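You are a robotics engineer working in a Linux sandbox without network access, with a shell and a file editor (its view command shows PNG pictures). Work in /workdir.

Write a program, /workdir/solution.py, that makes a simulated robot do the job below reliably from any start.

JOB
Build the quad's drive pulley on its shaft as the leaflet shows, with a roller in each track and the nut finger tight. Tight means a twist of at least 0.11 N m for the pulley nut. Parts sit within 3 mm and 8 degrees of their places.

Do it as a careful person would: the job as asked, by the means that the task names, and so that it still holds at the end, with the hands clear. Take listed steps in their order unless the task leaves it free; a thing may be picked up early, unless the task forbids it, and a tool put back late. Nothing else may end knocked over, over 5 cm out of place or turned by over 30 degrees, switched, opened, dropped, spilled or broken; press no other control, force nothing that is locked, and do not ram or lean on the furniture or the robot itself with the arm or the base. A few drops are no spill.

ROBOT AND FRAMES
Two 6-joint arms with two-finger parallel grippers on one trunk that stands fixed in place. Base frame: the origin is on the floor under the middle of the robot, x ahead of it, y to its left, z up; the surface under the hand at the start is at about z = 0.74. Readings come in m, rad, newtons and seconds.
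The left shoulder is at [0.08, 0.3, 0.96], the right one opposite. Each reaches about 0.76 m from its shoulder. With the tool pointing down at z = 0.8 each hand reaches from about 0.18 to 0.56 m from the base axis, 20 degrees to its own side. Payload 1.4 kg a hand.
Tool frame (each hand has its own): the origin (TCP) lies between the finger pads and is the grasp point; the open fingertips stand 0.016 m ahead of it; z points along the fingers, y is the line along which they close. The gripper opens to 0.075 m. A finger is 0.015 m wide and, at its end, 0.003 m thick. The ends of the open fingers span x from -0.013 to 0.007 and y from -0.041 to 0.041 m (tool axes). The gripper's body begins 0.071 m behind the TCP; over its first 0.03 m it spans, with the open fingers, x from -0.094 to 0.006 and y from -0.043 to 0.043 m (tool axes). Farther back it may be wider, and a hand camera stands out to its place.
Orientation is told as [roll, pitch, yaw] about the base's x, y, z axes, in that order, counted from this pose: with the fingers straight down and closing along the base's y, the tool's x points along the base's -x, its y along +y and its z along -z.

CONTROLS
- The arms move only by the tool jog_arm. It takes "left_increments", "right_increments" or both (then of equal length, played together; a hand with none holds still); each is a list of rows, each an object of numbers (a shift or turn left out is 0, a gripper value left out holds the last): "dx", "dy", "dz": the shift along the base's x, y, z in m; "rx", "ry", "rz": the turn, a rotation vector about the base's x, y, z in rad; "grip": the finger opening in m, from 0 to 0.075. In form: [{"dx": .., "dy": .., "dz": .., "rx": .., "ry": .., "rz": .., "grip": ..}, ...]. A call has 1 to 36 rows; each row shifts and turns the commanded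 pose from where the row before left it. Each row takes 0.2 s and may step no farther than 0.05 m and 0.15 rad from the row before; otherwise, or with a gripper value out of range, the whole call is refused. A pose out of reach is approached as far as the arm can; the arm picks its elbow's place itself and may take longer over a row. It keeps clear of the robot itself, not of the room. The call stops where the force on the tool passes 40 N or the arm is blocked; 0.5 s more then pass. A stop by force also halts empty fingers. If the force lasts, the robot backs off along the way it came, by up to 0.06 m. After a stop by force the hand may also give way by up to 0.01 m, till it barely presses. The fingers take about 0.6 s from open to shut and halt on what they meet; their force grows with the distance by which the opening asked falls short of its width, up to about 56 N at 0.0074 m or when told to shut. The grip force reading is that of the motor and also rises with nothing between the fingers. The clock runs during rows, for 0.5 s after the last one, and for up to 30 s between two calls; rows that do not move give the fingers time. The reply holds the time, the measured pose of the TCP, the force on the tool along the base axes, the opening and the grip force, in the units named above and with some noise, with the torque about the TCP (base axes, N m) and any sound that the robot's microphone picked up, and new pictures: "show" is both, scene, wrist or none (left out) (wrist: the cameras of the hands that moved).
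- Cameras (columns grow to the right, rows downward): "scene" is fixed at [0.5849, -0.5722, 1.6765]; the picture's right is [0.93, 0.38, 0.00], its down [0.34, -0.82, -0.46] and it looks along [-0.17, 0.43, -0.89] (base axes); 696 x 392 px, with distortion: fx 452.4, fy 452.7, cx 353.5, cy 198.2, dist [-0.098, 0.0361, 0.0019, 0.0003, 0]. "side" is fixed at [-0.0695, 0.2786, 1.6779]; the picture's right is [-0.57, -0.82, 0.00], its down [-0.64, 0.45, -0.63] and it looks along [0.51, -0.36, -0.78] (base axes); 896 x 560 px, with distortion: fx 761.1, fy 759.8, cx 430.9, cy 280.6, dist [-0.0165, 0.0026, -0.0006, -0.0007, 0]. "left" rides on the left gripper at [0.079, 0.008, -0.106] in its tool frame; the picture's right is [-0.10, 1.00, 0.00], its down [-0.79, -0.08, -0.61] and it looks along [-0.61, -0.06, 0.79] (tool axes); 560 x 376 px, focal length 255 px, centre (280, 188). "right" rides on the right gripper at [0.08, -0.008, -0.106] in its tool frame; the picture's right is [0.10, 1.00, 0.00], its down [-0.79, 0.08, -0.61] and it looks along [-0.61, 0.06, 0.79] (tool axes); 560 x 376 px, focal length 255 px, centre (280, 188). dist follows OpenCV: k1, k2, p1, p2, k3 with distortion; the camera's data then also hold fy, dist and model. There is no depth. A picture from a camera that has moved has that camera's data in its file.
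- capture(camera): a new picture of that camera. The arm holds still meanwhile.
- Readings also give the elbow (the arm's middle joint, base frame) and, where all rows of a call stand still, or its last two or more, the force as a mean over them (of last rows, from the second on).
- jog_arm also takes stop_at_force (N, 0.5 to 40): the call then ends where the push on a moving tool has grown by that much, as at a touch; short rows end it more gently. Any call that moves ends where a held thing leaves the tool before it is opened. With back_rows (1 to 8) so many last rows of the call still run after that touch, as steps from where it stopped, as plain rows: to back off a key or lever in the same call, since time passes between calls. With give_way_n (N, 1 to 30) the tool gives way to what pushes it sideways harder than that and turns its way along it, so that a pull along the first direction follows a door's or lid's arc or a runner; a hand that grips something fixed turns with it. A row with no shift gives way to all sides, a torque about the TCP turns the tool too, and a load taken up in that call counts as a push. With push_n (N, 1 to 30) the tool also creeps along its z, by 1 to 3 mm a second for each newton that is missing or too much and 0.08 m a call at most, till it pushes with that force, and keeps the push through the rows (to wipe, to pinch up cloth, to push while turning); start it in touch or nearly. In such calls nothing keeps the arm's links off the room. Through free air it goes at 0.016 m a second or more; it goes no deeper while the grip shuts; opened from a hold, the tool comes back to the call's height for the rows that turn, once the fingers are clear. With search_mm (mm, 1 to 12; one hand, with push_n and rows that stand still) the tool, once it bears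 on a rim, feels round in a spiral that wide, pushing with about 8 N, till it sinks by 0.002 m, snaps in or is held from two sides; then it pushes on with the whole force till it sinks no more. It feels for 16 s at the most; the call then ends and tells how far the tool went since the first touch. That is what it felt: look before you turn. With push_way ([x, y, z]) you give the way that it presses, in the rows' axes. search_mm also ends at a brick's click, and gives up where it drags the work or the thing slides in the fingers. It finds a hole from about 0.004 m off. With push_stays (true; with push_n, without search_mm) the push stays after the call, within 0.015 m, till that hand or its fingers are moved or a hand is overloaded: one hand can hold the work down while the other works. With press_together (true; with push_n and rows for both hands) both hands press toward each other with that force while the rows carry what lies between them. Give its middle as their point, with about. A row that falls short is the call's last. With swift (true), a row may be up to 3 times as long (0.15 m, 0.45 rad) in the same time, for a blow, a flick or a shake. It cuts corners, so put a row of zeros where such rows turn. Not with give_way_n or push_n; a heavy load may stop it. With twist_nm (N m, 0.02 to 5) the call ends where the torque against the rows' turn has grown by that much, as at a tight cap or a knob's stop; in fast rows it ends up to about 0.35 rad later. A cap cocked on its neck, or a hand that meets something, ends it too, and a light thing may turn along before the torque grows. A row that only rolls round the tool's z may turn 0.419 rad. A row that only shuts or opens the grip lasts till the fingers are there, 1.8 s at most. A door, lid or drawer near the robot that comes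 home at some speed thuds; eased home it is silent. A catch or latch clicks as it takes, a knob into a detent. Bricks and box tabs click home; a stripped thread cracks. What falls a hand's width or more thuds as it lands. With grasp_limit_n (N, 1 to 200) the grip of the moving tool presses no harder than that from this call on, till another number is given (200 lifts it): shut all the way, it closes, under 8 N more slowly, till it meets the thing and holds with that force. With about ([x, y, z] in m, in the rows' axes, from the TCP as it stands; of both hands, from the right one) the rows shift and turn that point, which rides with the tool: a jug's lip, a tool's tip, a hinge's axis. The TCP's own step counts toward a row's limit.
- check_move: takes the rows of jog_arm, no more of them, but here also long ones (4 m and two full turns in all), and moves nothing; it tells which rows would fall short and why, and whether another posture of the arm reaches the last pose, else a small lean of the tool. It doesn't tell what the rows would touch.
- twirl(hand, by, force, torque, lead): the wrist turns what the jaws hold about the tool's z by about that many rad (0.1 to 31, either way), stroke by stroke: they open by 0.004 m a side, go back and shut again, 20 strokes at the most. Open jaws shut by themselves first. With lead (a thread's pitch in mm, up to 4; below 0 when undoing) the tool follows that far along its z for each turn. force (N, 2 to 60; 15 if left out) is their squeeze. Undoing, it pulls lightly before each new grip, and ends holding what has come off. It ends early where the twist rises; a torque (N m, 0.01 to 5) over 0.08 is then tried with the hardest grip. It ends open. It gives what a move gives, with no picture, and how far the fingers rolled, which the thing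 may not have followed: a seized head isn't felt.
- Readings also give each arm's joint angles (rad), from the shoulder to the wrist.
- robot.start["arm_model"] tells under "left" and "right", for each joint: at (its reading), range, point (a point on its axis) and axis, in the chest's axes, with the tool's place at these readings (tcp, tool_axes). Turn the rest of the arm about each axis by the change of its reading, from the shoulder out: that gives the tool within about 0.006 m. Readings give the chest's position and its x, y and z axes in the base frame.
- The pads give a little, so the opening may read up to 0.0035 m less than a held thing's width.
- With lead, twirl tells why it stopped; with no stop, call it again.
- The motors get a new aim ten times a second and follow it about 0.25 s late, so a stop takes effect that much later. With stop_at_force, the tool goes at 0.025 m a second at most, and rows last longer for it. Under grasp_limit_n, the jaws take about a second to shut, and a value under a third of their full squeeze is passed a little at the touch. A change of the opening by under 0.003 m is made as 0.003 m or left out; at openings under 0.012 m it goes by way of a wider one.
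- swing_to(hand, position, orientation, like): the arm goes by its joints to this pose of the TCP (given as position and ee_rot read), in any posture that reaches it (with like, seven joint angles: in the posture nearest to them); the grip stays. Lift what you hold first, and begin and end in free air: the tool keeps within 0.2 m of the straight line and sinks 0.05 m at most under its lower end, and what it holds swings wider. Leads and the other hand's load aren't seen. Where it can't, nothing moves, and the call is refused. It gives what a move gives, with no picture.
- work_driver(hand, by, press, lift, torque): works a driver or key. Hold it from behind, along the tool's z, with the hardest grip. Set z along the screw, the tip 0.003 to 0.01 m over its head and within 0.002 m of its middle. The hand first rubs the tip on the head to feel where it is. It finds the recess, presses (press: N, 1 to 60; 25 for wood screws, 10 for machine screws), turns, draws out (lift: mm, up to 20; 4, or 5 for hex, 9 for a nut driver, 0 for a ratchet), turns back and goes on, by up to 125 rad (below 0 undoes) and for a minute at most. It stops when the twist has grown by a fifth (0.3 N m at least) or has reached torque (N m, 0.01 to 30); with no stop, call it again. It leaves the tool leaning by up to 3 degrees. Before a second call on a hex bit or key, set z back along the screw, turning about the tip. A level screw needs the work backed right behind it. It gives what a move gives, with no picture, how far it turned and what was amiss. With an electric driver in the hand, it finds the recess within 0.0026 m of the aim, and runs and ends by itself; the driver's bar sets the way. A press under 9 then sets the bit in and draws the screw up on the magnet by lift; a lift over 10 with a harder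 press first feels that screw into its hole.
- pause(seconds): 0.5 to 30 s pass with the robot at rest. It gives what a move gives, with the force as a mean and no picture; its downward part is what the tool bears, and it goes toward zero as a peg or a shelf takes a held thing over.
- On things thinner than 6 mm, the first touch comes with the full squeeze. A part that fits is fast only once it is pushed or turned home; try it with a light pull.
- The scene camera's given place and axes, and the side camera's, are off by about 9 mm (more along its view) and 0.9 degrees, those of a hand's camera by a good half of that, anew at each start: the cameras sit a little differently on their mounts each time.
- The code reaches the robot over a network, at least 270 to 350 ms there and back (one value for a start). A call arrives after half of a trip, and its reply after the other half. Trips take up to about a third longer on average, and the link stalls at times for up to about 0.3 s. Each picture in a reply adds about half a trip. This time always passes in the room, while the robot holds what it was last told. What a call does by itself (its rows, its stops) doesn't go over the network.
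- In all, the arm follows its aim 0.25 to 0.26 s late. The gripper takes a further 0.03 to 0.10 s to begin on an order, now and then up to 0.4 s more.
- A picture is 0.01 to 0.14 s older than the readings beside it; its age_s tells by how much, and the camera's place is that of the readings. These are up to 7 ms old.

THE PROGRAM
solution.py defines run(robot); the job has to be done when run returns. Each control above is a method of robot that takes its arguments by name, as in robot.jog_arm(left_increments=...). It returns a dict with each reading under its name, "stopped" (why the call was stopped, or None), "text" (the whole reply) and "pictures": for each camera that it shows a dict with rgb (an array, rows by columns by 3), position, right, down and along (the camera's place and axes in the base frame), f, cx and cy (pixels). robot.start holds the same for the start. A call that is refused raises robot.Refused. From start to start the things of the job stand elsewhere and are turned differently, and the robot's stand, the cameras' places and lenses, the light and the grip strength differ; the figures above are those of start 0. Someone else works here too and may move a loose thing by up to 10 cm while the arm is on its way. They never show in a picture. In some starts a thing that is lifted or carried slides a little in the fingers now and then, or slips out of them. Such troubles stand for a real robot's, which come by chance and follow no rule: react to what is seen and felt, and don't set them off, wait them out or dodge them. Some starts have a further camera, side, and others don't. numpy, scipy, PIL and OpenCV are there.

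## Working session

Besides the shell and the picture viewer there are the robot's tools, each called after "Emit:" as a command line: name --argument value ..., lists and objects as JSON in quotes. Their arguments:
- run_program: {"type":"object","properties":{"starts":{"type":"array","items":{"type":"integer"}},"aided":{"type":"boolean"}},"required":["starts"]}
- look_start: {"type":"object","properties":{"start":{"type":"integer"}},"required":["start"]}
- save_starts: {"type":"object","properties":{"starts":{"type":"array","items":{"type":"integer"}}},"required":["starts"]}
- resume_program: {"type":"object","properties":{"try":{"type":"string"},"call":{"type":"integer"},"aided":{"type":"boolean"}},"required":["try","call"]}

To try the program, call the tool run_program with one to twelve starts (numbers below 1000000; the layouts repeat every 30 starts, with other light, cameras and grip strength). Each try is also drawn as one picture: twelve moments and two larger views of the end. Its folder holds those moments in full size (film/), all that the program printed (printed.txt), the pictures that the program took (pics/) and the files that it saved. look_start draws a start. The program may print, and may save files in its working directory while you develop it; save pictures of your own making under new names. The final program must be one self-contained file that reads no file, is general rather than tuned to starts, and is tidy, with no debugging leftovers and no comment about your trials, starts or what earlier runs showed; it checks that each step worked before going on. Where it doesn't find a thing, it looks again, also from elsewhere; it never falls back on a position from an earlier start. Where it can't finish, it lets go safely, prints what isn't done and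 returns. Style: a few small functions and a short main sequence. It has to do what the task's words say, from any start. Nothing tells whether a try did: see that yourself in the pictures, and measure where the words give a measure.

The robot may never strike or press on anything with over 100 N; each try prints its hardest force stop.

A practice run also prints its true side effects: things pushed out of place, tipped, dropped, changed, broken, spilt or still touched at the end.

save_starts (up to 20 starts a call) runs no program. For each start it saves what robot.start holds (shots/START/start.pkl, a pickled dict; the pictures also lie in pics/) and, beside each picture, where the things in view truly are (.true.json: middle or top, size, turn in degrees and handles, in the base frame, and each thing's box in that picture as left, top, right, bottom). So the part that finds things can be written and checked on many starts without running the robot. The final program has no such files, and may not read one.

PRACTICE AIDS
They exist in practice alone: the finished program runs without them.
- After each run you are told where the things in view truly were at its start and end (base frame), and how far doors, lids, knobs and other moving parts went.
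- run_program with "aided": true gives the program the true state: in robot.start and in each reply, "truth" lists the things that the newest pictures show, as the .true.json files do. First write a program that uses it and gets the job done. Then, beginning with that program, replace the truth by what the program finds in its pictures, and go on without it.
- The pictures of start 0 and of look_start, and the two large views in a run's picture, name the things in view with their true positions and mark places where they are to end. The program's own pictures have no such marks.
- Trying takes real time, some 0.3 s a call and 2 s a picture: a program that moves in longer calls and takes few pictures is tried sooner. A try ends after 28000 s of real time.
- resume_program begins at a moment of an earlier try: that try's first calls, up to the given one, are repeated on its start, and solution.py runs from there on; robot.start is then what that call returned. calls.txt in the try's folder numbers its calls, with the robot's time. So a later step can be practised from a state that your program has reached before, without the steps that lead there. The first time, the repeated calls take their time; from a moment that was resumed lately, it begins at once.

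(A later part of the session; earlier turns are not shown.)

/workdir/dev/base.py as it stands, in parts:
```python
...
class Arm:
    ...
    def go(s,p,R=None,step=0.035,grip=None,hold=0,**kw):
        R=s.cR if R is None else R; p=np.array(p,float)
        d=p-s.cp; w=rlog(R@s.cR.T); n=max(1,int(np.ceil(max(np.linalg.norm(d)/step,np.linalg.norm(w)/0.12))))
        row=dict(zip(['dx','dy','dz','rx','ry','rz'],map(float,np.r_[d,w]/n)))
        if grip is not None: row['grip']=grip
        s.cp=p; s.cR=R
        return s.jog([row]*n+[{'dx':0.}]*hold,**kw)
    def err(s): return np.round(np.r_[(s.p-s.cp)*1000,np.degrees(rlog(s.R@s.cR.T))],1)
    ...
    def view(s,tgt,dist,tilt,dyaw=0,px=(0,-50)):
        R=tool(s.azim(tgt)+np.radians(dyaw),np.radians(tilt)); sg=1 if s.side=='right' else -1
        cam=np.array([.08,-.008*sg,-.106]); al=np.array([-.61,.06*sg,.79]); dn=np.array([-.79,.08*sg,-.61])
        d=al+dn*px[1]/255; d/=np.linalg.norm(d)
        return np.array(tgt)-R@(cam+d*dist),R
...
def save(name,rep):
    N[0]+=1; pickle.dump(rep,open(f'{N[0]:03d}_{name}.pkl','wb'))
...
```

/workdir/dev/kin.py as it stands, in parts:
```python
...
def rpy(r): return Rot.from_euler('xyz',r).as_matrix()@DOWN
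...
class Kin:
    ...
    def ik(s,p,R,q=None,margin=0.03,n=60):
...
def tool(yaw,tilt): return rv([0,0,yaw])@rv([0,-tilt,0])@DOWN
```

Emit:
run_program --starts '[0]' --aided true

```text
start 0: the program crashed; ended at 6 s after 4 calls; force stops 0; side effects: none; picture: runs/004_start0/film.png
truly, at the start (base frame, m): finned sheave middle [0.262, -0.067, 0.755], turned 99.0 degrees; pulley sleeve middle [0.431, 0.247, 0.76], turned -31.0 degrees; sliding sheave middle [0.494, 0.05, 0.759], turned 72.0 degrees; roller weight middle [0.405, -0.231, 0.757], turned 0.0 degrees; roller weight middle [0.405, -0.275, 0.757], turned 0.0 degrees; roller weight middle [0.405, -0.319, 0.757], turned 0.0 degrees; roller weight middle [0.449, -0.231, 0.757], turned 0.0 degrees; roller weight middle [0.449, -0.275, 0.757], turned 0.0 degrees; roller weight middle [0.449, -0.319, 0.757], turned 0.0 degrees; ramp plate middle [0.591, -0.316, 0.752], turned 152.0 degrees; pulley washer middle [0.418, -0.397, 0.758], turned -90.0 degrees; pulley nut middle [0.418, -0.453, 0.761], turned -90.0 degrees
truly, at the end (base frame, m): finned sheave middle [0.262, -0.067, 0.755], turned 99.0 degrees; pulley sleeve middle [0.431, 0.247, 0.76], turned -31.0 degrees; sliding sheave middle [0.494, 0.05, 0.759], turned 72.0 degrees; roller weight middle [0.405, -0.231, 0.757], turned 0.0 degrees; roller weight middle [0.405, -0.275, 0.757], turned 0.0 degrees; roller weight middle [0.405, -0.319, 0.757], turned 0.0 degrees; roller weight middle [0.449, -0.231, 0.757], turned 0.0 degrees; roller weight middle [0.449, -0.275, 0.757], turned 0.0 degrees; roller weight middle [0.449, -0.319, 0.757], turned 0.0 degrees; ramp plate middle [0.591, -0.316, 0.752], turned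 152.0 degrees; pulley washer middle [0.418, -0.397, 0.758], turned -90.0 degrees; pulley nut middle [0.418, -0.453, 0.761], turned -90.0 degrees
<class 'list'> [{'name': 'finned sheave', 'centre': [0.262, -0.067, 0.755], 'size': [0.11, 0.11, 0.03], 'yaw': 99.0, 'tilt': 0, 'foot_top_z': [0.74, 0.77]}, {'name': 'pulley sleeve', 'centre': [0.431, 0.247, 0.76], 'size': [0.024, 0.024, 0.04], 'yaw': -31.0, 'tilt': 0, 'foot_top_z': [0.74, 0.78]}, {'name': 'sliding sheave', 'centre': [0.494, 0.05, 0.759], 'size': [0.11, 0.11, 0.038], 'yaw': 72.0, 'tilt': 0, 'foot_top_z': [0.74, 0.778]}, {'name': 'roller weight', 'centre': [0.405, -0.231, 0.757], 'size': [0.018, 0.018, 0.014], 'yaw': 0.0, 'tilt': 90, 'foot_top_z': [0.747, 0.767]}, {'name': 'roller weight', 'c
Traceback (most recent call last):
  File "solution.py", line 69, in run
    shot(R,'fin',[.262,-.067,.76],.17,0); shot(R,'fin',[.262,-.067,.76],.17,-20); shot(R,'fin',[.262,-.067,.76],.19,25)
    ~~~~^^^^^^^^^^^^^^^^^^^^^^^^^^^^^^^^
  File "solution.py", line 68, in shot
    a.go(p,Rm,hold=2); rep=robot.capture(camera=a.side); a.read(rep); save(name,rep); print(name,np.round(p,3),a.err(),a.F,a.T)
                                                         ~~~~~~^^^^^
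  File "solution.py", line 37, in read
    s.rep=rep; s.p=np.array(rep[s.side+'_position']); s.R=rpy(rep[s.side+'_ee_rot']); s.q=np.array(rep[s.side+'_joint angles'])[J]
                            ~~~^^^^^^^^^^^^^^^^^^^^
KeyError: 'right_position'
```

```bash
cd /workdir/dev; sed -i "s/a.go(p,Rm,hold=2); rep=robot.capture(camera=a.side); a.read(rep);/rep=a.go(p,Rm,hold=2,show='wrist');/" ex1.py; sed -i "s/    print(type(robot.start.*/    rep=robot.capture(camera='left'); print({k:str(v)[:200] for k,v in rep.items() if k!='pictures'}, {k:v for k,v in rep['pictures']['left'].items() if k!='rgb'})/" ex1.py; cat kin.py base.py ex1.py > ../solution.py; ls ../runs/004_start0; cat ../runs/004_start0/calls.txt | cut -c1-200
```

```text
calls.txt
film
film.png
pics
printed.txt
solution.py
1 1.0 s jog_arm
2 3.6 s jog_arm
3 5.7 s jog_arm
4 6.1 s capture
```

Emit:
run_program --starts '[0]' --aided true

```text
start 0: the program ran to its end; ended at 113 s after 80 calls; force stops 0; side effects: none; picture: runs/005_start0/film.png
truly, at the start (base frame, m): finned sheave middle [0.262, -0.067, 0.755], turned 99.0 degrees; pulley sleeve middle [0.431, 0.247, 0.76], turned -31.0 degrees; sliding sheave middle [0.494, 0.05, 0.759], turned 72.0 degrees; roller weight middle [0.405, -0.231, 0.757], turned 0.0 degrees; roller weight middle [0.405, -0.275, 0.757], turned 0.0 degrees; roller weight middle [0.405, -0.319, 0.757], turned 0.0 degrees; roller weight middle [0.449, -0.231, 0.757], turned 0.0 degrees; roller weight middle [0.449, -0.275, 0.757], turned 0.0 degrees; roller weight middle [0.449, -0.319, 0.757], turned 0.0 degrees; ramp plate middle [0.591, -0.316, 0.752], turned 152.0 degrees; pulley washer middle [0.418, -0.397, 0.758], turned -90.0 degrees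; pulley nut middle [0.418, -0.453, 0.761], turned -90.0 degrees
truly, at the end (base frame, m): finned sheave middle [0.262, -0.067, 0.755], turned 99.0 degrees; pulley sleeve middle [0.431, 0.247, 0.76], turned -31.0 degrees; sliding sheave middle [0.494, 0.05, 0.759], turned 72.0 degrees; roller weight middle [0.405, -0.231, 0.757], turned 0.0 degrees; roller weight middle [0.405, -0.275, 0.757], turned 0.0 degrees; roller weight middle [0.405, -0.319, 0.757], turned 0.0 degrees; roller weight middle [0.449, -0.231, 0.757], turned 0.0 degrees; roller weight middle [0.449, -0.275, 0.757], turned 0.0 degrees; roller weight middle [0.449, -0.319, 0.757], turned 0.0 degrees; ramp plate middle [0.55, -0.383, 0.752], turned 152.0 degrees; pulley washer middle [0.418, -0.397, 0.758], turned -90.0 degrees; pulley nut middle [0.418, -0.453, 0.761], turned -90.0 degrees; pulley leaflet middle [0.752, 0.078, 0.873], turned -83.0 degrees
 0.4  0. ] [0.6 0.2 0.7]
y 1 [448.1 206.6 947.3] [ 0.1  0.6 -2.7  0.1  0.4 -0.1] [ 1.3 -0.1  0.4]
y -1 [448.  206.  947.8] [ 0.   1.  -2.2  0.1  0.3 -0.1] [ 4.4 -1.4  1. ]
y -1 [447.9 205.5 947.6] [-0.1  1.5 -2.4  0.1  0.3 -0.1] [ 0.7  0.1 -1.8]
y -1 [447.9 204.6 947.6] [-0.1  1.6 -2.4  0.1  0.3 -0.1] [-0.5  0.6 -0.9]
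y -1 [447.8 203.8 947.6] [-0.2  1.8 -2.4  0.   0.3 -0.2] [-1.1  1.1 -0.2]
y -1 [447.4 202.9 947.8] [-0.6  1.9 -2.2  0.   0.2 -0.2] [ 3.5 -0.5  0.8]
y -1 [446.9 201.5 947.8] [-1.1  1.5 -2.2  0.   0.3 -0.2] [ 0.6  0.1 -0.6]
y -1 [446.6 201.  947.5] [-1.4  2.  -2.5 -0.1  0.3 -0.1] [-4.9  1.8 -3.2]
y -1 [446.7 199.6 948.2] [-1.3  1.6 -1.8 -0.1  0.3 -0.1] [-0.9  0.6 -0.6]
z 1 [447.  199.3 949.5] [-1.   1.3 -2.5 -0.1  0.2 -0.1] [-2.3  2.  -2.6]
z 1 [447.6 199.6 952.5] [-0.4  1.6 -1.5 -0.2  0.  -0.1] [ 0.8 -0.1 -0.3]
z 1 [448.1 199.2 955.1] [ 0.1  1.2 -0.9 -0.2  0.1 -0.1] [-6.4  3.1 -3.9]
z 1 [447.  199.4 955.9] [-1.   1.4 -2.1 -0.1  0.3 -0.1] [-0.4  1.6 -1.1]
z 1 [446.7 198.7 957.4] [-1.3  0.7 -2.6 -0.1  0.3 -0.1] [-3.9  1.7 -2.3]
z 1 [447.9 198.5 960.7] [-0.1  0.5 -1.3 -0.2  0.1 -0.2] [-1.1  0.4 -1.3]
z -1 [448.4 199.2 959.9] [ 0.4  1.2 -0.1 -0.2 -0.  -0.1] [ 2.3 -0.5  2.7]
z -1 [448.4 198.7 958.2] [ 0.4  0.7  0.2 -0.2 -0.1 -0.2] [ 0.1 -0.5  0.5]
z -1 [448.3 198.3 957.4] [ 0.3  0.3  1.4 -0.2 -0.1 -0.2] [1.  0.2 0.6]
z -1 [448.3 198.9 955.4] [ 0.3  0.9  1.4 -0.2  0.  -0.2] [ 1.7 -1.1  1.4]
z -1 [448.2 198.7 953.6] [ 0.2  0.7  1.6 -0.2  0.  -0.2] [ 1.3 -0.3  0.7]
z -1 [447.9 199.1 950.8] [-0.1  1.1  0.8 -0.2 -0.  -0.1] [ 1.3 -0.3  0.6]
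z -1 [447.7 198.9 949.5] [-0.3  0.9  1.5 -0.2  0.  -0.2] [0.1 0.2 0.4]
z -1 [447.5 199.  947.5] [-0.5  1.   1.5 -0.2  0.  -0.2] [ 1.1  0.  -0.1]
time: 113.2
left_position: [0.4475, 0.199, 0.9475]
left_ee_rot: [-0.004, -0.3, -0.002]
left_contact_force: [1.1, 0.0, -0.1]
left_ft_torque: [0.0, 0.05, -0.02]
left_finger_gap: 0.0751
left_gripper_force: 0.0
left_joint angles: [0.258, 0.391, 0.0, 1.477, 0.984, 1.642, 0.246]
left_elbow: [0.176, 0.269, 1.204]
right_position: [0.3502, -0.3511, 0.9601]
right_ee_rot: [0.001, -0.009, -0.002]
right_contact_force: [0.2, 0.3, -0.2]
right_ft_torque: [-0.01, -0.02, -0.01]
right_finger_gap: 0.0751
right_gripper_force: 0.0
right_joint angles: [-0.154, 0.246, 0.0, 1.625, 1.262, 1.569, -0.152]
right_elbow: [0.1441, -0.313, 1.2161]
left joints allow a turn about the tool's z of: [2.443, -1.745]
chest position: [0.0, 0.0, 0.9599]
chest axes: [[1.0, 0.0, 0.0], [0.0, 1.0, 0.0], [0.0, 0.0, 1.0]]
```

```bash
cd /workdir/runs/005_start0; head -42 printed.txt | cut -c1-420; ls . pics | head -60 | tr '\n' ' '; cat > /workdir/dev/sheet.py <<'E'
import sys,pickle,cv2,numpy as np,glob
def load(f,cam=None):
    if f.endswith('.png'): return cv2.imread(f)
    r=pickle.load(open(f,'rb')); p=r['pictures']; p=p[cam] if cam else list(p.values())[0]
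    return np.ascontiguousarray(p['rgb'][...,::-1])
def sheet(ims,cols,out='/workdir/tmp/a.png'):
    h=max(i.shape[0] for i in ims); w=max(i.shape[1] for i in ims)
    ims=[cv2.copyMakeBorder(i,0,h-i.shape[0],0,w-i.shape[1],0) for i in ims]
    ims+= [np.zeros_like(ims[0])]*(-len(ims)%cols)
    cv2.imwrite(out,np.vstack([np.hstack(ims[k:k+cols]) for k in range(0,len(ims),cols)]))
if __name__=='__main__':
    cols=int(sys.argv[1]); sc=float(sys.argv[2]); crop=eval(sys.argv[3]); ims=[]
    for f in sys.argv[4:]:
        im=load(f)
        if crop: im=im[crop[1]:crop[3],crop[0]:crop[2]]
        im=cv2.resize(im,None,fx=sc,fy=sc,interpolation=cv2.INTER_CUBIC if sc>=1 else cv2.INTER_AREA)
        cv2.putText(im,f.split('/')[-1][:-4],(3,14),0,.5,(0,255,255)); ims.append(im)
    sheet(ims,cols)
E
python3 /workdir/dev/sheet.py 3 1.6 "(130,10,430,250)" 00[1-9]*.pkl 01[0-2]*.pkl
```

```text
{'stopped': 'None', 'text': 'taken', 'taken': '', 'truth': "[{'name': 'finned sheave', 'centre': [0.262, -0.067, 0.755], 'size': [0.11, 0.11, 0.03], 'yaw': 99.0, 'tilt': 0, 'foot_top_z': [0.74, 0.77]}, {'name': 'pulley sleeve', 'centre': [0.431, 0.247, 0.76], "} {'position': array([0.227 , 0.3088, 1.125 ]), 'right': array([0.097 , 0.9953, 0.0045]), 'down': array([ 0.7895, -0.0796,  0.6086]), 'along': array([ 0.606 , 
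fin [ 0.267 -0.059  0.809] [ 0.7  1.9  2.   0.3 -0.1  0.1] [0.4 0.3 1.4] [-0.02  0.    0.  ]
fin [ 0.278 -0.047  0.802] [-0.5 -0.3  1.3  0.4 -0.2  0. ] [-0.5 -0.7 -0.1] [-0.01 -0.02  0.01]
fin [ 0.244 -0.087  0.821] [ -2.3  -0.7 -16.7   0.5  -0.4  -0. ] [-1.2 -0.5  1.9] [-0.06  0.05 -0.03]
shaft [ 0.414 -0.108  0.903] [ -0.7   0.7 -18.8   0.4  -0.5   0.3] [-0.2  0.4  0.5] [0.01 0.02 0.01]
shaft [ 0.412 -0.107  0.887] [ -0.5  -2.4 -20.8  -0.   -0.1  -0.2] [ 4.5  3.4 -0.4] [-0.07  0.07 -0.09]
roll [ 0.437 -0.273  0.806] [  3.3  -1.9 -18.    0.3  -0.8   0.2] [ 0.6 -0.4  1.1] [0.03 0.   0.  ]
roll skip [ 0.453 -0.272  0.799] 0.004954706192269387
roll [ 0.4   -0.276  0.818] [  2.5  -3.4 -18.2  -0.2  -0.9  -0.2] [-0.4  1.   0. ] [ 0.    0.02 -0.04]
nut skip [ 0.432 -0.428  0.797] 1.2258706692571126e-05
nut [ 0.393 -0.416  0.818] [  0.3  -5.  -19.   -0.3  -0.7   0.1] [-0.1  0.1  0.6] [-0.02  0.02 -0.01]
ramp skip [ 0.592 -0.316  0.819] 0.03955181483522513
ramp [ 0.57  -0.315  0.815] [ -0.5  -3.6 -12.8  -0.   -0.8  -0.4] [0.8 0.8 0.4] [ 0.01  0.01 -0.05]
sleeve [0.445 0.243 0.81 ] [ 0.8  0.8  2.1  0.1 -0.1  0.1] [ 0.4 -0.8  0.2] [ 0.    0.01 -0.02]
sleeve [0.419 0.247 0.818] [ 1.7 -0.2  1.8 -0.  -0.2 -0.1] [0.4 0.5 1.6] [ 0.01  0.04 -0.03]
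slid skip [0.502 0.044 0.819] 0.018754485260805347
slid skip [0.507 0.056 0.81 ] 0.0032044353315747983
slid skip [0.505 0.043 0.826] 0.04513161439497179
slid [0.477 0.059 0.825] [ 3.5  0.7  5.9  0.1 -0.5  0.2] [-0.3  0.2  0.5] [0.   0.02 0.03]
still [-2.8  0.6 -4.6  0.   0.4 -0.4]
still [-2.7  0.6 -4.6  0.   0.4 -0.4]
still [-2.7  0.6 -4.5  0.   0.4 -0.4]
x 1 [448.9 199.9 947.4] [-2.1 -0.1 -2.6 -0.1  0.2 -0.3] [-0.9 -0.3 -1.1]
x 1 [450.  200.  948.9] [-2.   0.  -1.1 -0.1  0.  -0.3] [-1.7  0.8 -0.5]
x 1 [451.7 199.3 950.4] [-1.3 -0.7  0.4 -0.2 -0.2 -0.3] [-2.6  1.2 -0.6]
x 1 [452.9 199.3 950.9] [-1.1 -0.7  0.9 -0.2 -0.2 -0.2] [-2.1  0.1 -1.2]
x 1 [453.  199.5 950. ] [-2.  -0.5  0.  -0.2 -0.1 -0.2] [-3.6  1.1 -0.9]
x 1 [453.5 199.3 949.8] [-2.5 -0.7 -0.2 -0.2 -0.1 -0.2] [-1.8  0.6 -0.4]
x -1 [453.5 199.3 949.8] [-1.5 -0.7 -0.2 -0.2 -0.1 -0.2] [-2.1  0.7 -0.1]
x -1 [453.5 199.5 949.9] [-0.5 -0.5 -0.1 -0.2 -0.1 -0.2] [-0.8  0.6  0.4]
x -1 [453.4 199.4 949.6] [ 0.4 -0.6 -0.4 -0.2 -0.1 -0.2] [0.9 0.  0.6]
x -1 [452.6 199.6 949.2] [ 0.6 -0.4 -0.8 -0.1  0.  -0.3] [ 5.9 -1.9  2.7]
x -1 [450.6 199.4 947.9] [-0.4 -0.6 -2.1 -0.1  0.2 -0.3] [ 2.  -0.5  0.7]
x -1 [450.2 200.  948.2] [ 0.2  0.  -1.8 -0.1  0.2 -0.2] [ 8.2 -2.3  1.8]
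x -1 [448.8 200.2 947. ] [-0.2  0.2 -3.  -0.1  0.3 -0.3] [3.  0.2 0.9]
x -1 [446.5 200.9 947.1] [-1.5  0.9 -2.9  0.   0.4 -0.2] [ 3.  -0.5  0.6]
y 1 [446.5 201.2 947. ] [-1.5  0.2 -3.   0.   0.4 -0.2] [ 1.9 -1.   1. ]
y 1 [446.8 201.9 947. ] [-1.2 -0.1 -3.   0.   0.4 -0.1] [ 0.3 -1.9  0.5]
y 1 [447.  202.4 947. ] [-1.  -0.6 -3.   0.   0.4 -0.1] [ 1.4 -1.   0.2]
y 1 [447.2 203.4 947. ] [-0.8 -0.6 -3.   0.   0.4  0. ] [-0.4 -0.1 -1.2]
y 1 [447.3 203.9 947.1] [-0.7 -1.1 -2.9  0.   0.4  0. ] [0.6 0.2 0.7]
y 1 [448.1 206.6 947.3] [ 0.1  0.6 -2.7  0.1  0.4 -0.1] [ 1.3 -0.1  0.4]
.: 001_fin.pkl 002_fin.pkl 003_fin.pkl 004_shaft.pkl 005_shaft.pkl 006_roll.pkl 007_roll.pkl 008_nut.pkl 009_ramp.pkl 010_sleeve.pkl 011_sleeve.pkl 012_slid.pkl calls.txt film film.png pics printed.txt solution.py  pics: 000_left.json 000_left.png 000_right.json 000_right.png 000_scene.json 000_scene.png 000_side.json 000_side.png 001_left.json 001_left.png 004_right.json 004_right.png 006_right.json 006_right.png 010_right.json 010_right.png 014_right.json 014_right.png 015_right.json 015_right.png 019_right.json 019_right.png 023_right.json 023_right.png 027_right.json 027_right.png 031_right.json 031_right.png 036_left.json 036_left.png 040_left.json 040_left.png 044_left.json 044_left.png 
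```

View /workdir/tmp/a.png

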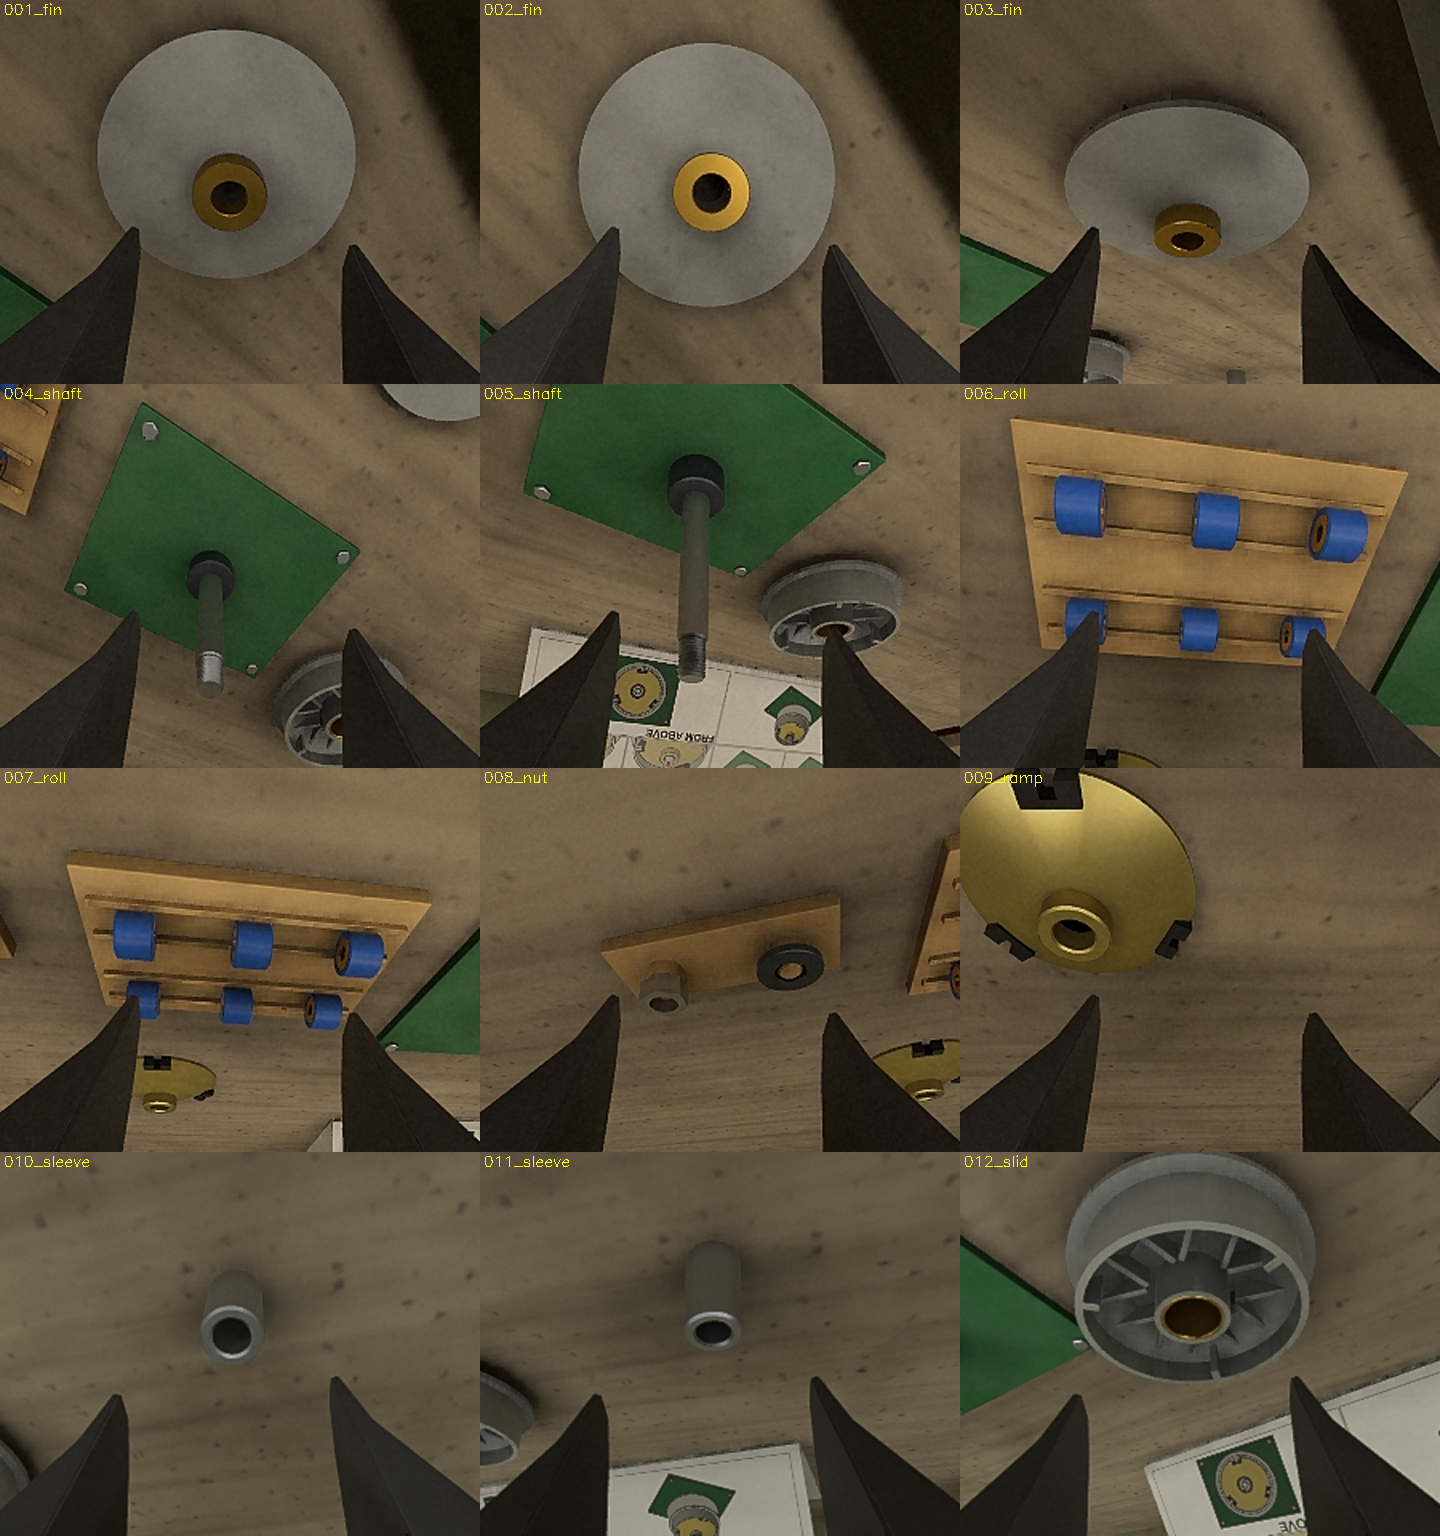

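```bash
cd /workdir/dev; cat >> base.py <<'E'
def mv(a,p,R=None,**kw):
    a.cp=a.p.copy(); a.cR=a.R.copy(); return a.go(p,R,**kw)
def shot(a,name,tgt,dist,tilt,dyaw=0,px=(0,-60),zmin=0.80,safe=0.88):
    p,Rm=a.view(tgt,dist,tilt,dyaw,px); q,e=a.k.ik(p,Rm,a.q)
    if e>1e-3 or p[2]<zmin: print(name,'skip',np.round(p,3),e); return
    if np.linalg.norm(p[:2]-a.p[:2])>0.06: mv(a,[*a.p[:2],max(a.p[2],safe)]); mv(a,[*p[:2],max(p[2],safe)],Rm)
    rep=mv(a,p,Rm,hold=2,show='wrist'); save(name,rep); print(name,np.round(p,3),a.err())
def where(rep,name): return np.array([t for t in rep['truth'] if t['name']==name][0]['centre'])
E
cat > ex2.py <<'E'
def run(robot):
    R=Arm(robot,'right'); L=Arm(robot,'left')
    mv(R,[.3,-.4,.95],tool(0,0))
    c=where(robot.start,'sliding sheave')+[0,0,.01]
    shot(L,'slid',c,.2,0); c=where(L.rep,'sliding sheave')+[0,0,.01]
    for t,y,px,d in [(-20,0,-70,.155),(-15,50,-60,.155),(-15,-50,-60,.155),(0,0,-70,.155),(0,90,-70,.155),(0,-90,-70,.155),(20,0,-70,.165),(20,45,-70,.165)]:
        shot(L,'slid',c,d,t,y,(0,px),0.798)
    mv(L,L.p+[0,0,.1]); mv(L,[.35,.3,.92],tool(0,0.3))
    for y in (.17,.03):
        mv(L,[.58,y+.1,.93],tool(-.1,0.6)); rep=mv(L,[.63,y+.1,.88],tool(-.2,0.75),show='wrist'); save('leaf',rep)
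    mv(L,[.45,.3,.95],tool(0,0.5))
    shot(R,'nut',where(robot.start,'pulley nut'),.17,0,0,(0,-30),0.78)
    for t,y in [(0,0),(0,60),(0,-60),(25,0),(25,45),(25,-45)]: shot(R,'nut',where(robot.start,'pulley nut'),.155,t,y,(0,-40),0.78)
E
cat kin.py base.py ex2.py > ../solution.py
```

```text
(no output)
```

Emit:
run_program --starts '[12]' --aided true

```text
start 12: the program ran to its end; ended at 73 s after 27 calls; force stops 0; side effects: none; picture: runs/006_start12/film.png
truly, at the start (base frame, m): finned sheave middle [0.456, 0.228, 0.755], turned -45.0 degrees; pulley sleeve middle [0.413, 0.383, 0.76], turned 54.0 degrees; sliding sheave middle [0.31, 0.041, 0.759], turned -91.0 degrees; roller weight middle [0.455, -0.081, 0.757], turned 0.0 degrees; roller weight middle [0.455, -0.125, 0.757], turned 0.0 degrees; roller weight middle [0.455, -0.169, 0.757], turned 0.0 degrees; roller weight middle [0.499, -0.081, 0.757], turned 0.0 degrees; roller weight middle [0.499, -0.125, 0.757], turned 0.0 degrees; roller weight middle [0.499, -0.169, 0.757], turned 0.0 degrees; ramp plate middle [0.658, 0.162, 0.752], turned 150.0 degrees; pulley washer middle [0.468, -0.247, 0.758], turned -90.0 degrees; pulley nut middle [0.47, -0.288, 0.757], turned -96.0 degrees
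truly, at the end (base frame, m): finned sheave middle [0.456, 0.228, 0.755], turned -45.0 degrees; pulley sleeve middle [0.413, 0.383, 0.76], turned 54.0 degrees; sliding sheave middle [0.305, 0.037, 0.759], turned -106.0 degrees; roller weight middle [0.455, -0.081, 0.757], turned 0.0 degrees; roller weight middle [0.455, -0.125, 0.757], turned 0.0 degrees; roller weight middle [0.455, -0.169, 0.757], turned 0.0 degrees; roller weight middle [0.499, -0.081, 0.757], turned 0.0 degrees; roller weight middle [0.499, -0.125, 0.757], turned 0.0 degrees; roller weight middle [0.499, -0.169, 0.757], turned 0.0 degrees; ramp plate middle [0.658, 0.162, 0.752], turned 150.0 degrees; pulley washer middle [0.468, -0.247, 0.758], turned -90.0 degrees; pulley nut middle [0.47, -0.288, 0.757], turned -96.0 degrees; pulley leaflet middle [0.841, 0.246, 0.873], turned -88.0 degrees
slid [0.308 0.043 0.845] [ 0.3  0.6 -0.8  0.1  0.1  0.1]
slid skip [0.331 0.016 0.797] 4.308256505359432e-05
slid [0.335 0.041 0.799] [ 0.8 -0.6  0.2  0.  -0.1 -1.1]
slid [0.306 0.017 0.799] [ 4.   1.5 -3.6  0.9 -0.5  0.6]
slid [0.323 0.024 0.806] [-5.2 -1.1 -2.1 -0.   0.2 -0.7]
slid [0.327 0.054 0.806] [-0.4 -1.8  1.1  0.4 -0.3 -0. ]
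slid [0.293 0.028 0.806] [2.4 1.7 1.7 0.4 0.6 0.8]
slid [0.309 0.039 0.819] [-2.4 -1.2 -0.4  0.8  0.2 -0.8]
slid [0.31  0.039 0.819] [ 1.8  0.3  2.3 -0.1 -0.8  0.3]
nut [ 0.463 -0.289  0.797] [2.7 0.6 2.5 0.3 0.1 0.2]
nut [ 0.475 -0.287  0.787] [-1.8 -0.2 -3.  -0.1  0.6  0.1]
nut [ 0.472 -0.283  0.787] [ 0.3 -0.7 -5.1  0.1  0.1 -0.6]
nut [ 0.474 -0.292  0.787] [-0.4  2.   1.3 -0.3  0.6  1. ]
nut [ 0.462 -0.287  0.786] [ 0.7 -2.1 -0.6  0.4  0.1 -0.9]
nut [ 0.464 -0.293  0.786] [ 1.   2.2  3.2  0.4 -0.4  0.5]
nut [ 0.465 -0.282  0.786] [ 0.5 -2.1  1.   0.6 -0.3  0.1]
```

```bash
cd /workdir/runs/006_start12; ls *.pkl | tr '\n' ' '; python3 /workdir/dev/sheet.py 2 3 "(160,10,400,240)" 002*.pkl 003*.pkl 005*.pkl 007*.pkl
```

```text
001_slid.pkl 002_slid.pkl 003_slid.pkl 004_slid.pkl 005_slid.pkl 006_slid.pkl 007_slid.pkl 008_slid.pkl 009_leaf.pkl 010_leaf.pkl 011_nut.pkl 012_nut.pkl 013_nut.pkl 014_nut.pkl 015_nut.pkl 016_nut.pkl 017_nut.pkl 
```

View /workdir/tmp/a.png

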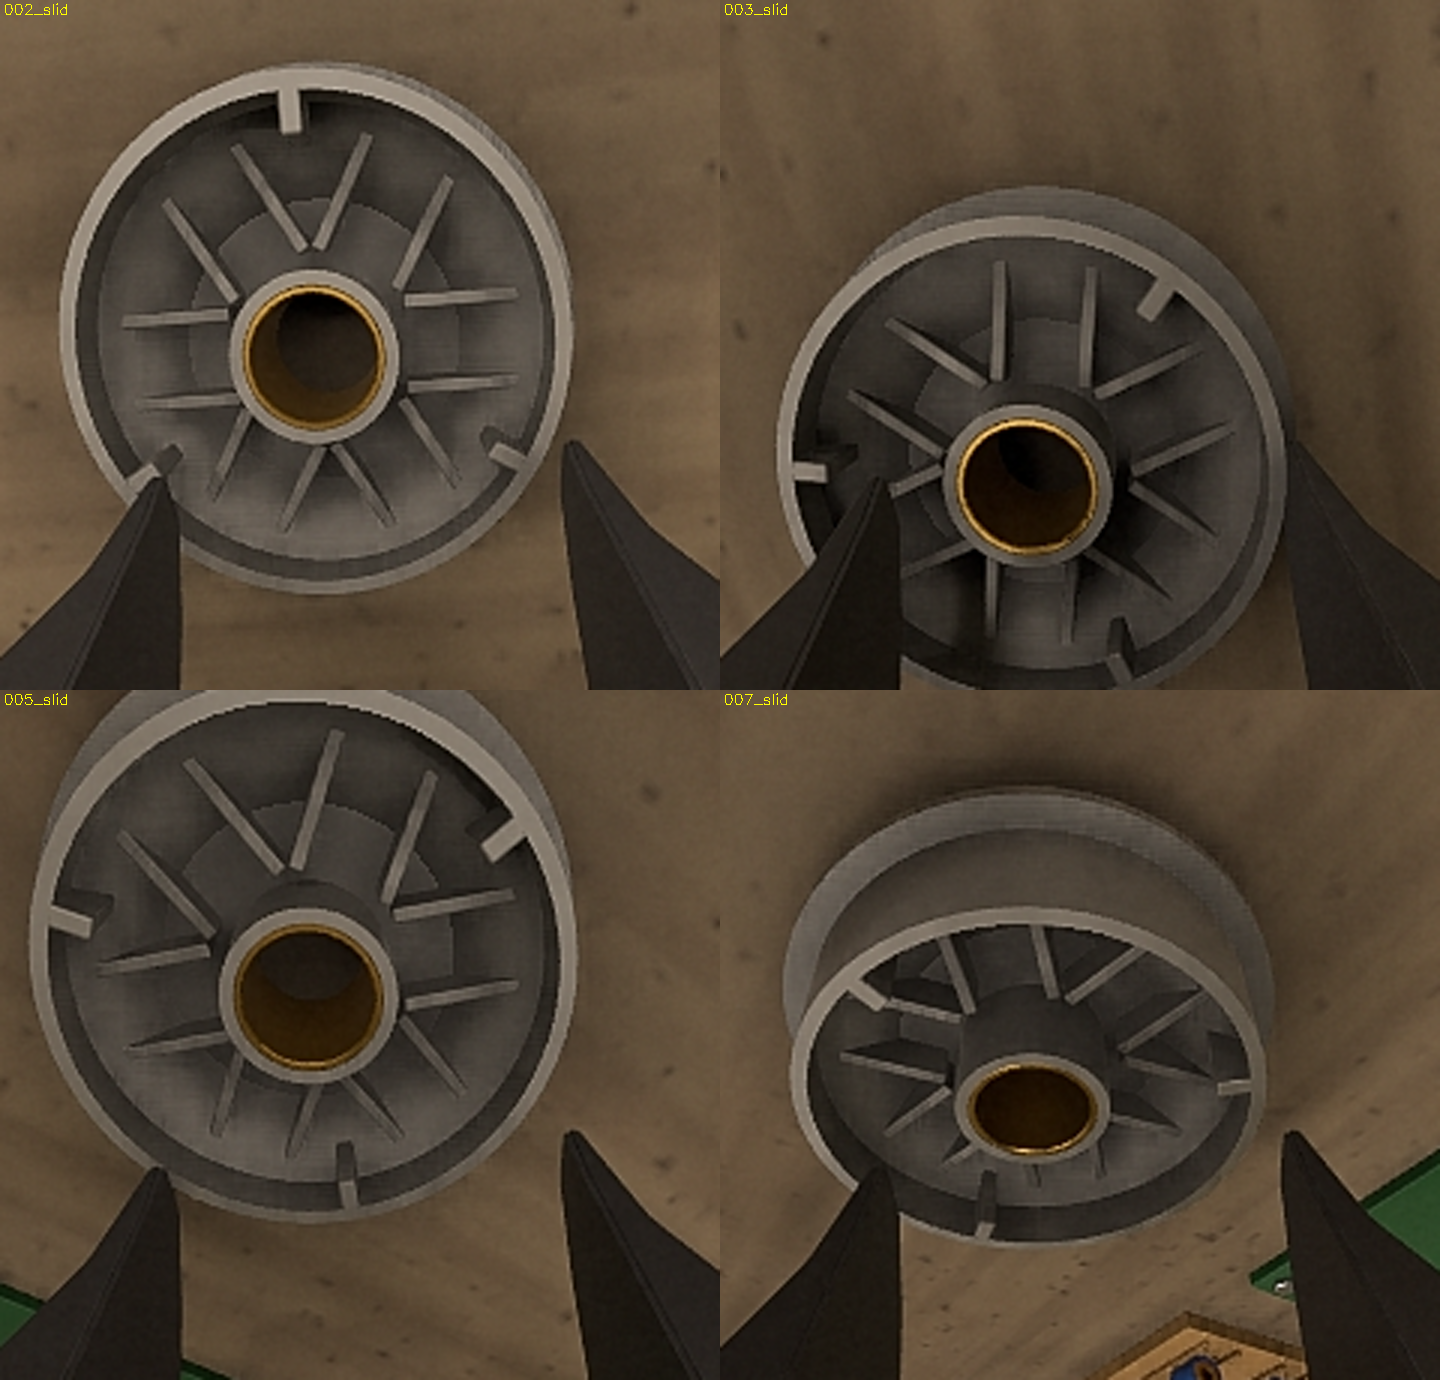

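```bash
cd /workdir/runs/006_start12; python3 - <<'E'
import sys; sys.path.insert(0,'/workdir/dev')
from sheet import *
a=[cv2.resize(cv2.rotate(load(f),cv2.ROTATE_180),None,fx=1.3,fy=1.3,interpolation=cv2.INTER_CUBIC) for f in ['009_leaf.pkl','010_leaf.pkl']]
b=[cv2.resize(load(f)[90:210,220:340],(364,364),interpolation=cv2.INTER_CUBIC) for f in sorted(glob.glob('01[1-7]*.pkl'))]; b.append(b[0]*0)
cv2.imwrite('/workdir/tmp/a.png',np.vstack([np.hstack(a),np.hstack(b[:4]),np.hstack(b[4:])]))
E
```

```text
(no output)
```

View /workdir/tmp/a.png

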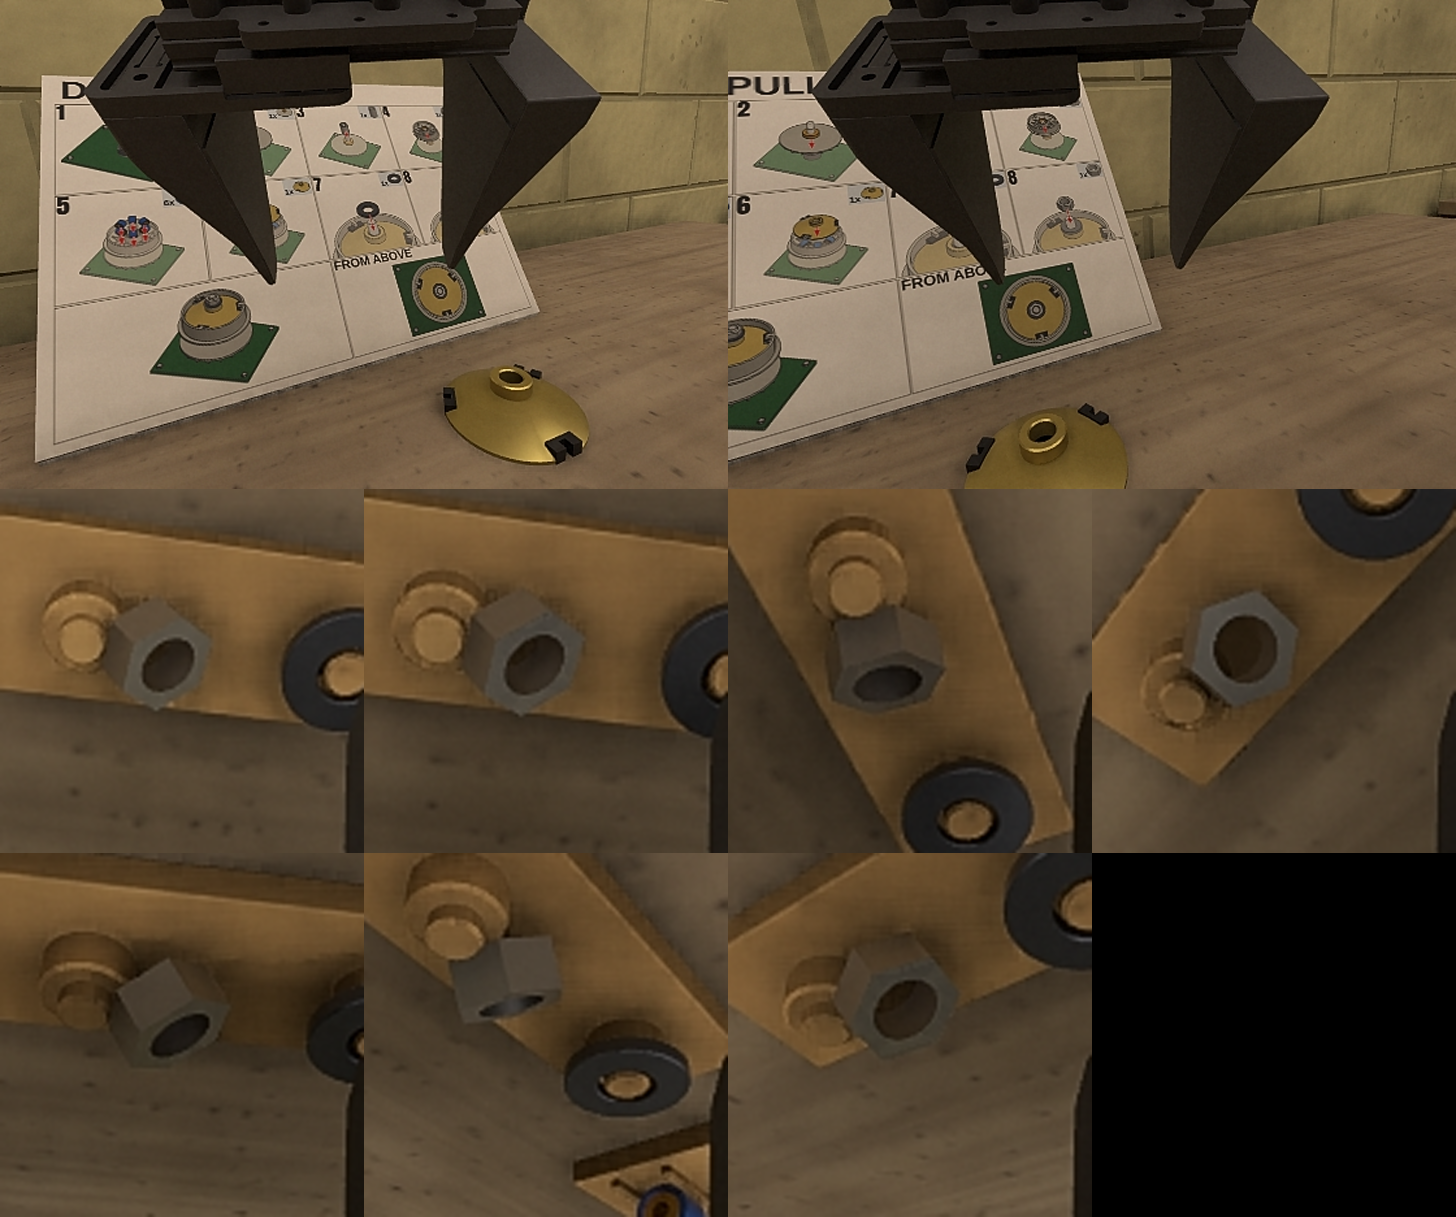

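```bash
cd /workdir/dev; python3 - <<'E'
import pickle
for i in (0,1,2,3,7):
    d=pickle.load(open(f'../shots/{i}/start.pkl','rb'))
    for c,p in d['pictures'].items(): print(i,c,p['rgb'].shape,{k:v for k,v in p.items() if k not in('rgb','position','right','down','along')})
from kin import *
for i in (0,1,2):
    d=pickle.load(open(f'../shots/{i}/start.pkl','rb'))
    for s in('left','right'):
        p=d['pictures'][s]; R=rpy(d[s+'_ee_rot']); print(s,np.round(R.T@(p['position']-d[s+'_position']),4),np.round(R.T@p['along'],3),np.round(R.T@p['right'],3))
E
cat > ex3.py <<'E'
def run(robot):
    R=Arm(robot,'right'); L=Arm(robot,'left'); rng=np.random.default_rng(1)
    ro=np.mean([t['centre'] for t in robot.start['truth'] if 'roller' in t['name']],0); sh=np.array([ro[0],ro[1]+.175,.79])
    for a in (R,L):
        b=L if a is R else R
        mv(b,[.3,.35 if b is L else -.35,.95],tool(0,0.2))
        n=0
        while n<16:
            args=(sh+np.r_[rng.uniform(-.03,.03,2),0],rng.uniform(.2,.32),rng.uniform(-5,40),rng.uniform(-60,60),(0,-70))
            p,Rm=a.view(*args)
            if a.k.ik(p,Rm,a.q)[1]>1e-3 or p[2]<.9-(.05 if np.linalg.norm(p[:2]-sh[:2])>.09 else 0): continue
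            mv(a,[*a.p[:2],max(a.p[2],.9)]); mv(a,[*p[:2],max(p[2],.9)],Rm)
            save('cal'+a.side,mv(a,p,Rm,hold=2,show='wrist')); n+=1
        mv(a,a.p+[0,0,.03])
    mv(L,[.3,.35,.95],tool(0,0.2))
    c=where(robot.start,'ramp plate'); shot(R,'ramp',c,.22,0,safe=.92); c=where(R.rep,'ramp plate')
    for t,y,px,d in [(-20,0,-80,.155),(-15,50,-80,.155),(0,0,-80,.155),(0,-60,-80,.155),(20,0,-70,.165),(35,20,-80,.165),(35,-30,-80,.165)]:
        shot(R,'ramp',c,d,t,y,(0,px),0.79)
    mv(R,R.p+[0,0,.12]); mv(R,[.36,-.06,.9],tool(0.,0.5)); mv(L,[.36,.14,.88],tool(-1.57,0.7))
    for g in (.075,.02,0.):
        mv(R,[.36,-.06,.9],tool(0.,0.5),grip=g,hold=4); save('finger',robot.jog_arm(left_increments=[{'dx':0}],right_increments=[{'dx':0}],show='wrist'))
    mv(R,[.36,-.06,.9],tool(1.2,0.3),grip=.02,hold=4); save('finger',robot.jog_arm(left_increments=[{'dx':0}],right_increments=[{'dx':0}],show='wrist'))
E
cat kin.py base.py ex3.py > ../solution.py
```

```text
0 scene (392, 696, 3) {'f': 452.4, 'cx': 353.5, 'cy': 198.2, 'fy': 452.7, 'dist': array([-0.098 ,  0.0361,  0.0019,  0.0003,  0.    ]), 'model': 'radial', 'age_s': 0.043}
0 right (376, 560, 3) {'f': 255.0, 'cx': 280.0, 'cy': 188.0, 'age_s': 0.023}
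0 left (376, 560, 3) {'f': 255.0, 'cx': 280.0, 'cy': 188.0, 'age_s': 0.038}
0 side (560, 896, 3) {'f': 761.1, 'cx': 430.9, 'cy': 280.6, 'fy': 759.8, 'dist': array([-0.0165,  0.0026, -0.0006, -0.0007,  0.    ]), 'model': 'radial', 'age_s': 0.043}
1 scene (392, 696, 3) {'f': 483.6, 'cx': 353.5, 'cy': 198.2, 'fy': 484.0, 'dist': array([-0.098 ,  0.0361,  0.0019,  0.0003,  0.    ]), 'model': 'radial', 'age_s': 0.055}
1 right (376, 560, 3) {'f': 255.0, 'cx': 280.0, 'cy': 188.0, 'age_s': 0.046}
1 left (376, 560, 3) {'f': 255.0, 'cx': 280.0, 'cy': 188.0, 'age_s': 0.042}
1 side (560, 896, 3) {'f': 631.9, 'cx': 430.9, 'cy': 280.6, 'fy': 630.9, 'dist': array([-0.0165,  0.0026, -0.0006, -0.0007,  0.    ]), 'model': 'radial', 'age_s': 0.044}
2 scene (392, 696, 3) {'f': 483.6, 'cx': 353.5, 'cy': 198.2, 'fy': 484.0, 'dist': array([-0.098 ,  0.0361,  0.0019,  0.0003,  0.    ]), 'model': 'radial', 'age_s': 0.031}
2 right (376, 560, 3) {'f': 255.0, 'cx': 280.0, 'cy': 188.0, 'age_s': 0.045}
2 left (376, 560, 3) {'f': 255.0, 'cx': 280.0, 'cy': 188.0, 'age_s': 0.027}
2 side (560, 896, 3) {'f': 761.1, 'cx': 430.9, 'cy': 280.6, 'fy': 759.8, 'dist': array([-0.0165,  0.0026, -0.0006, -0.0007,  0.    ]), 'model': 'radial', 'age_s': 0.028}
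3 scene (392, 696, 3) {'f': 480.1, 'cx': 353.5, 'cy': 198.2, 'fy': 480.4, 'dist': array([-0.098 ,  0.0361,  0.0019,  0.0003,  0.    ]), 'model': 'radial', 'age_s': 0.054}
3 right (376, 560, 3) {'f': 255.0, 'cx': 280.0, 'cy': 188.0, 'age_s': 0.026}
3 left (376, 560, 3) {'f': 255.0, 'cx': 280.0, 'cy': 188.0, 'age_s': 0.049}
3 side (560, 896, 3) {'f': 761.1, 'cx': 430.9, 'cy': 280.6, 'fy': 759.8, 'dist': array([-0.0165,  0.0026, -0.0006, -0.0007,  0.    ]), 'model': 'radial', 'age_s': 0.052}
7 scene (392, 696, 3) {'f': 405.8, 'cx': 353.5, 'cy': 198.2, 'fy': 406.1, 'dist': array([-0.098 ,  0.0361,  0.0019,  0.0003,  0.    ]), 'model': 'radial', 'age_s': 0.044}
7 right (376, 560, 3) {'f': 255.0, 'cx': 280.0, 'cy': 188.0, 'age_s': 0.031}
7 left (376, 560, 3) {'f': 255.0, 'cx': 280.0, 'cy': 188.0, 'age_s': 0.04}
7 side (560, 896, 3) {'f': 651.9, 'cx': 430.9, 'cy': 280.6, 'fy': 650.8, 'dist': array([-0.0165,  0.0026, -0.0006, -0.0007,  0.    ]), 'model': 'radial', 'age_s': 0.027}
left [ 0.0792  0.0078 -0.1069] [-0.608 -0.058  0.792] [-0.098  0.995 -0.002]
right [ 0.0794 -0.008  -0.1067] [-0.61  0.06  0.79] [ 0.097  0.995 -0.001]
left [ 0.0794  0.0075 -0.1064] [-0.608 -0.06   0.792] [-0.098  0.995 -0.   ]
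right [ 0.0797 -0.0084 -0.1067] [-0.607  0.061  0.792] [ 0.099  0.995 -0.001]
left [ 0.0794  0.0077 -0.1068] [-0.608 -0.06   0.792] [-0.099  0.995 -0.   ]
right [ 0.08   -0.0079 -0.1067] [-0.609  0.061  0.791] [ 0.097  0.995 -0.002]
```

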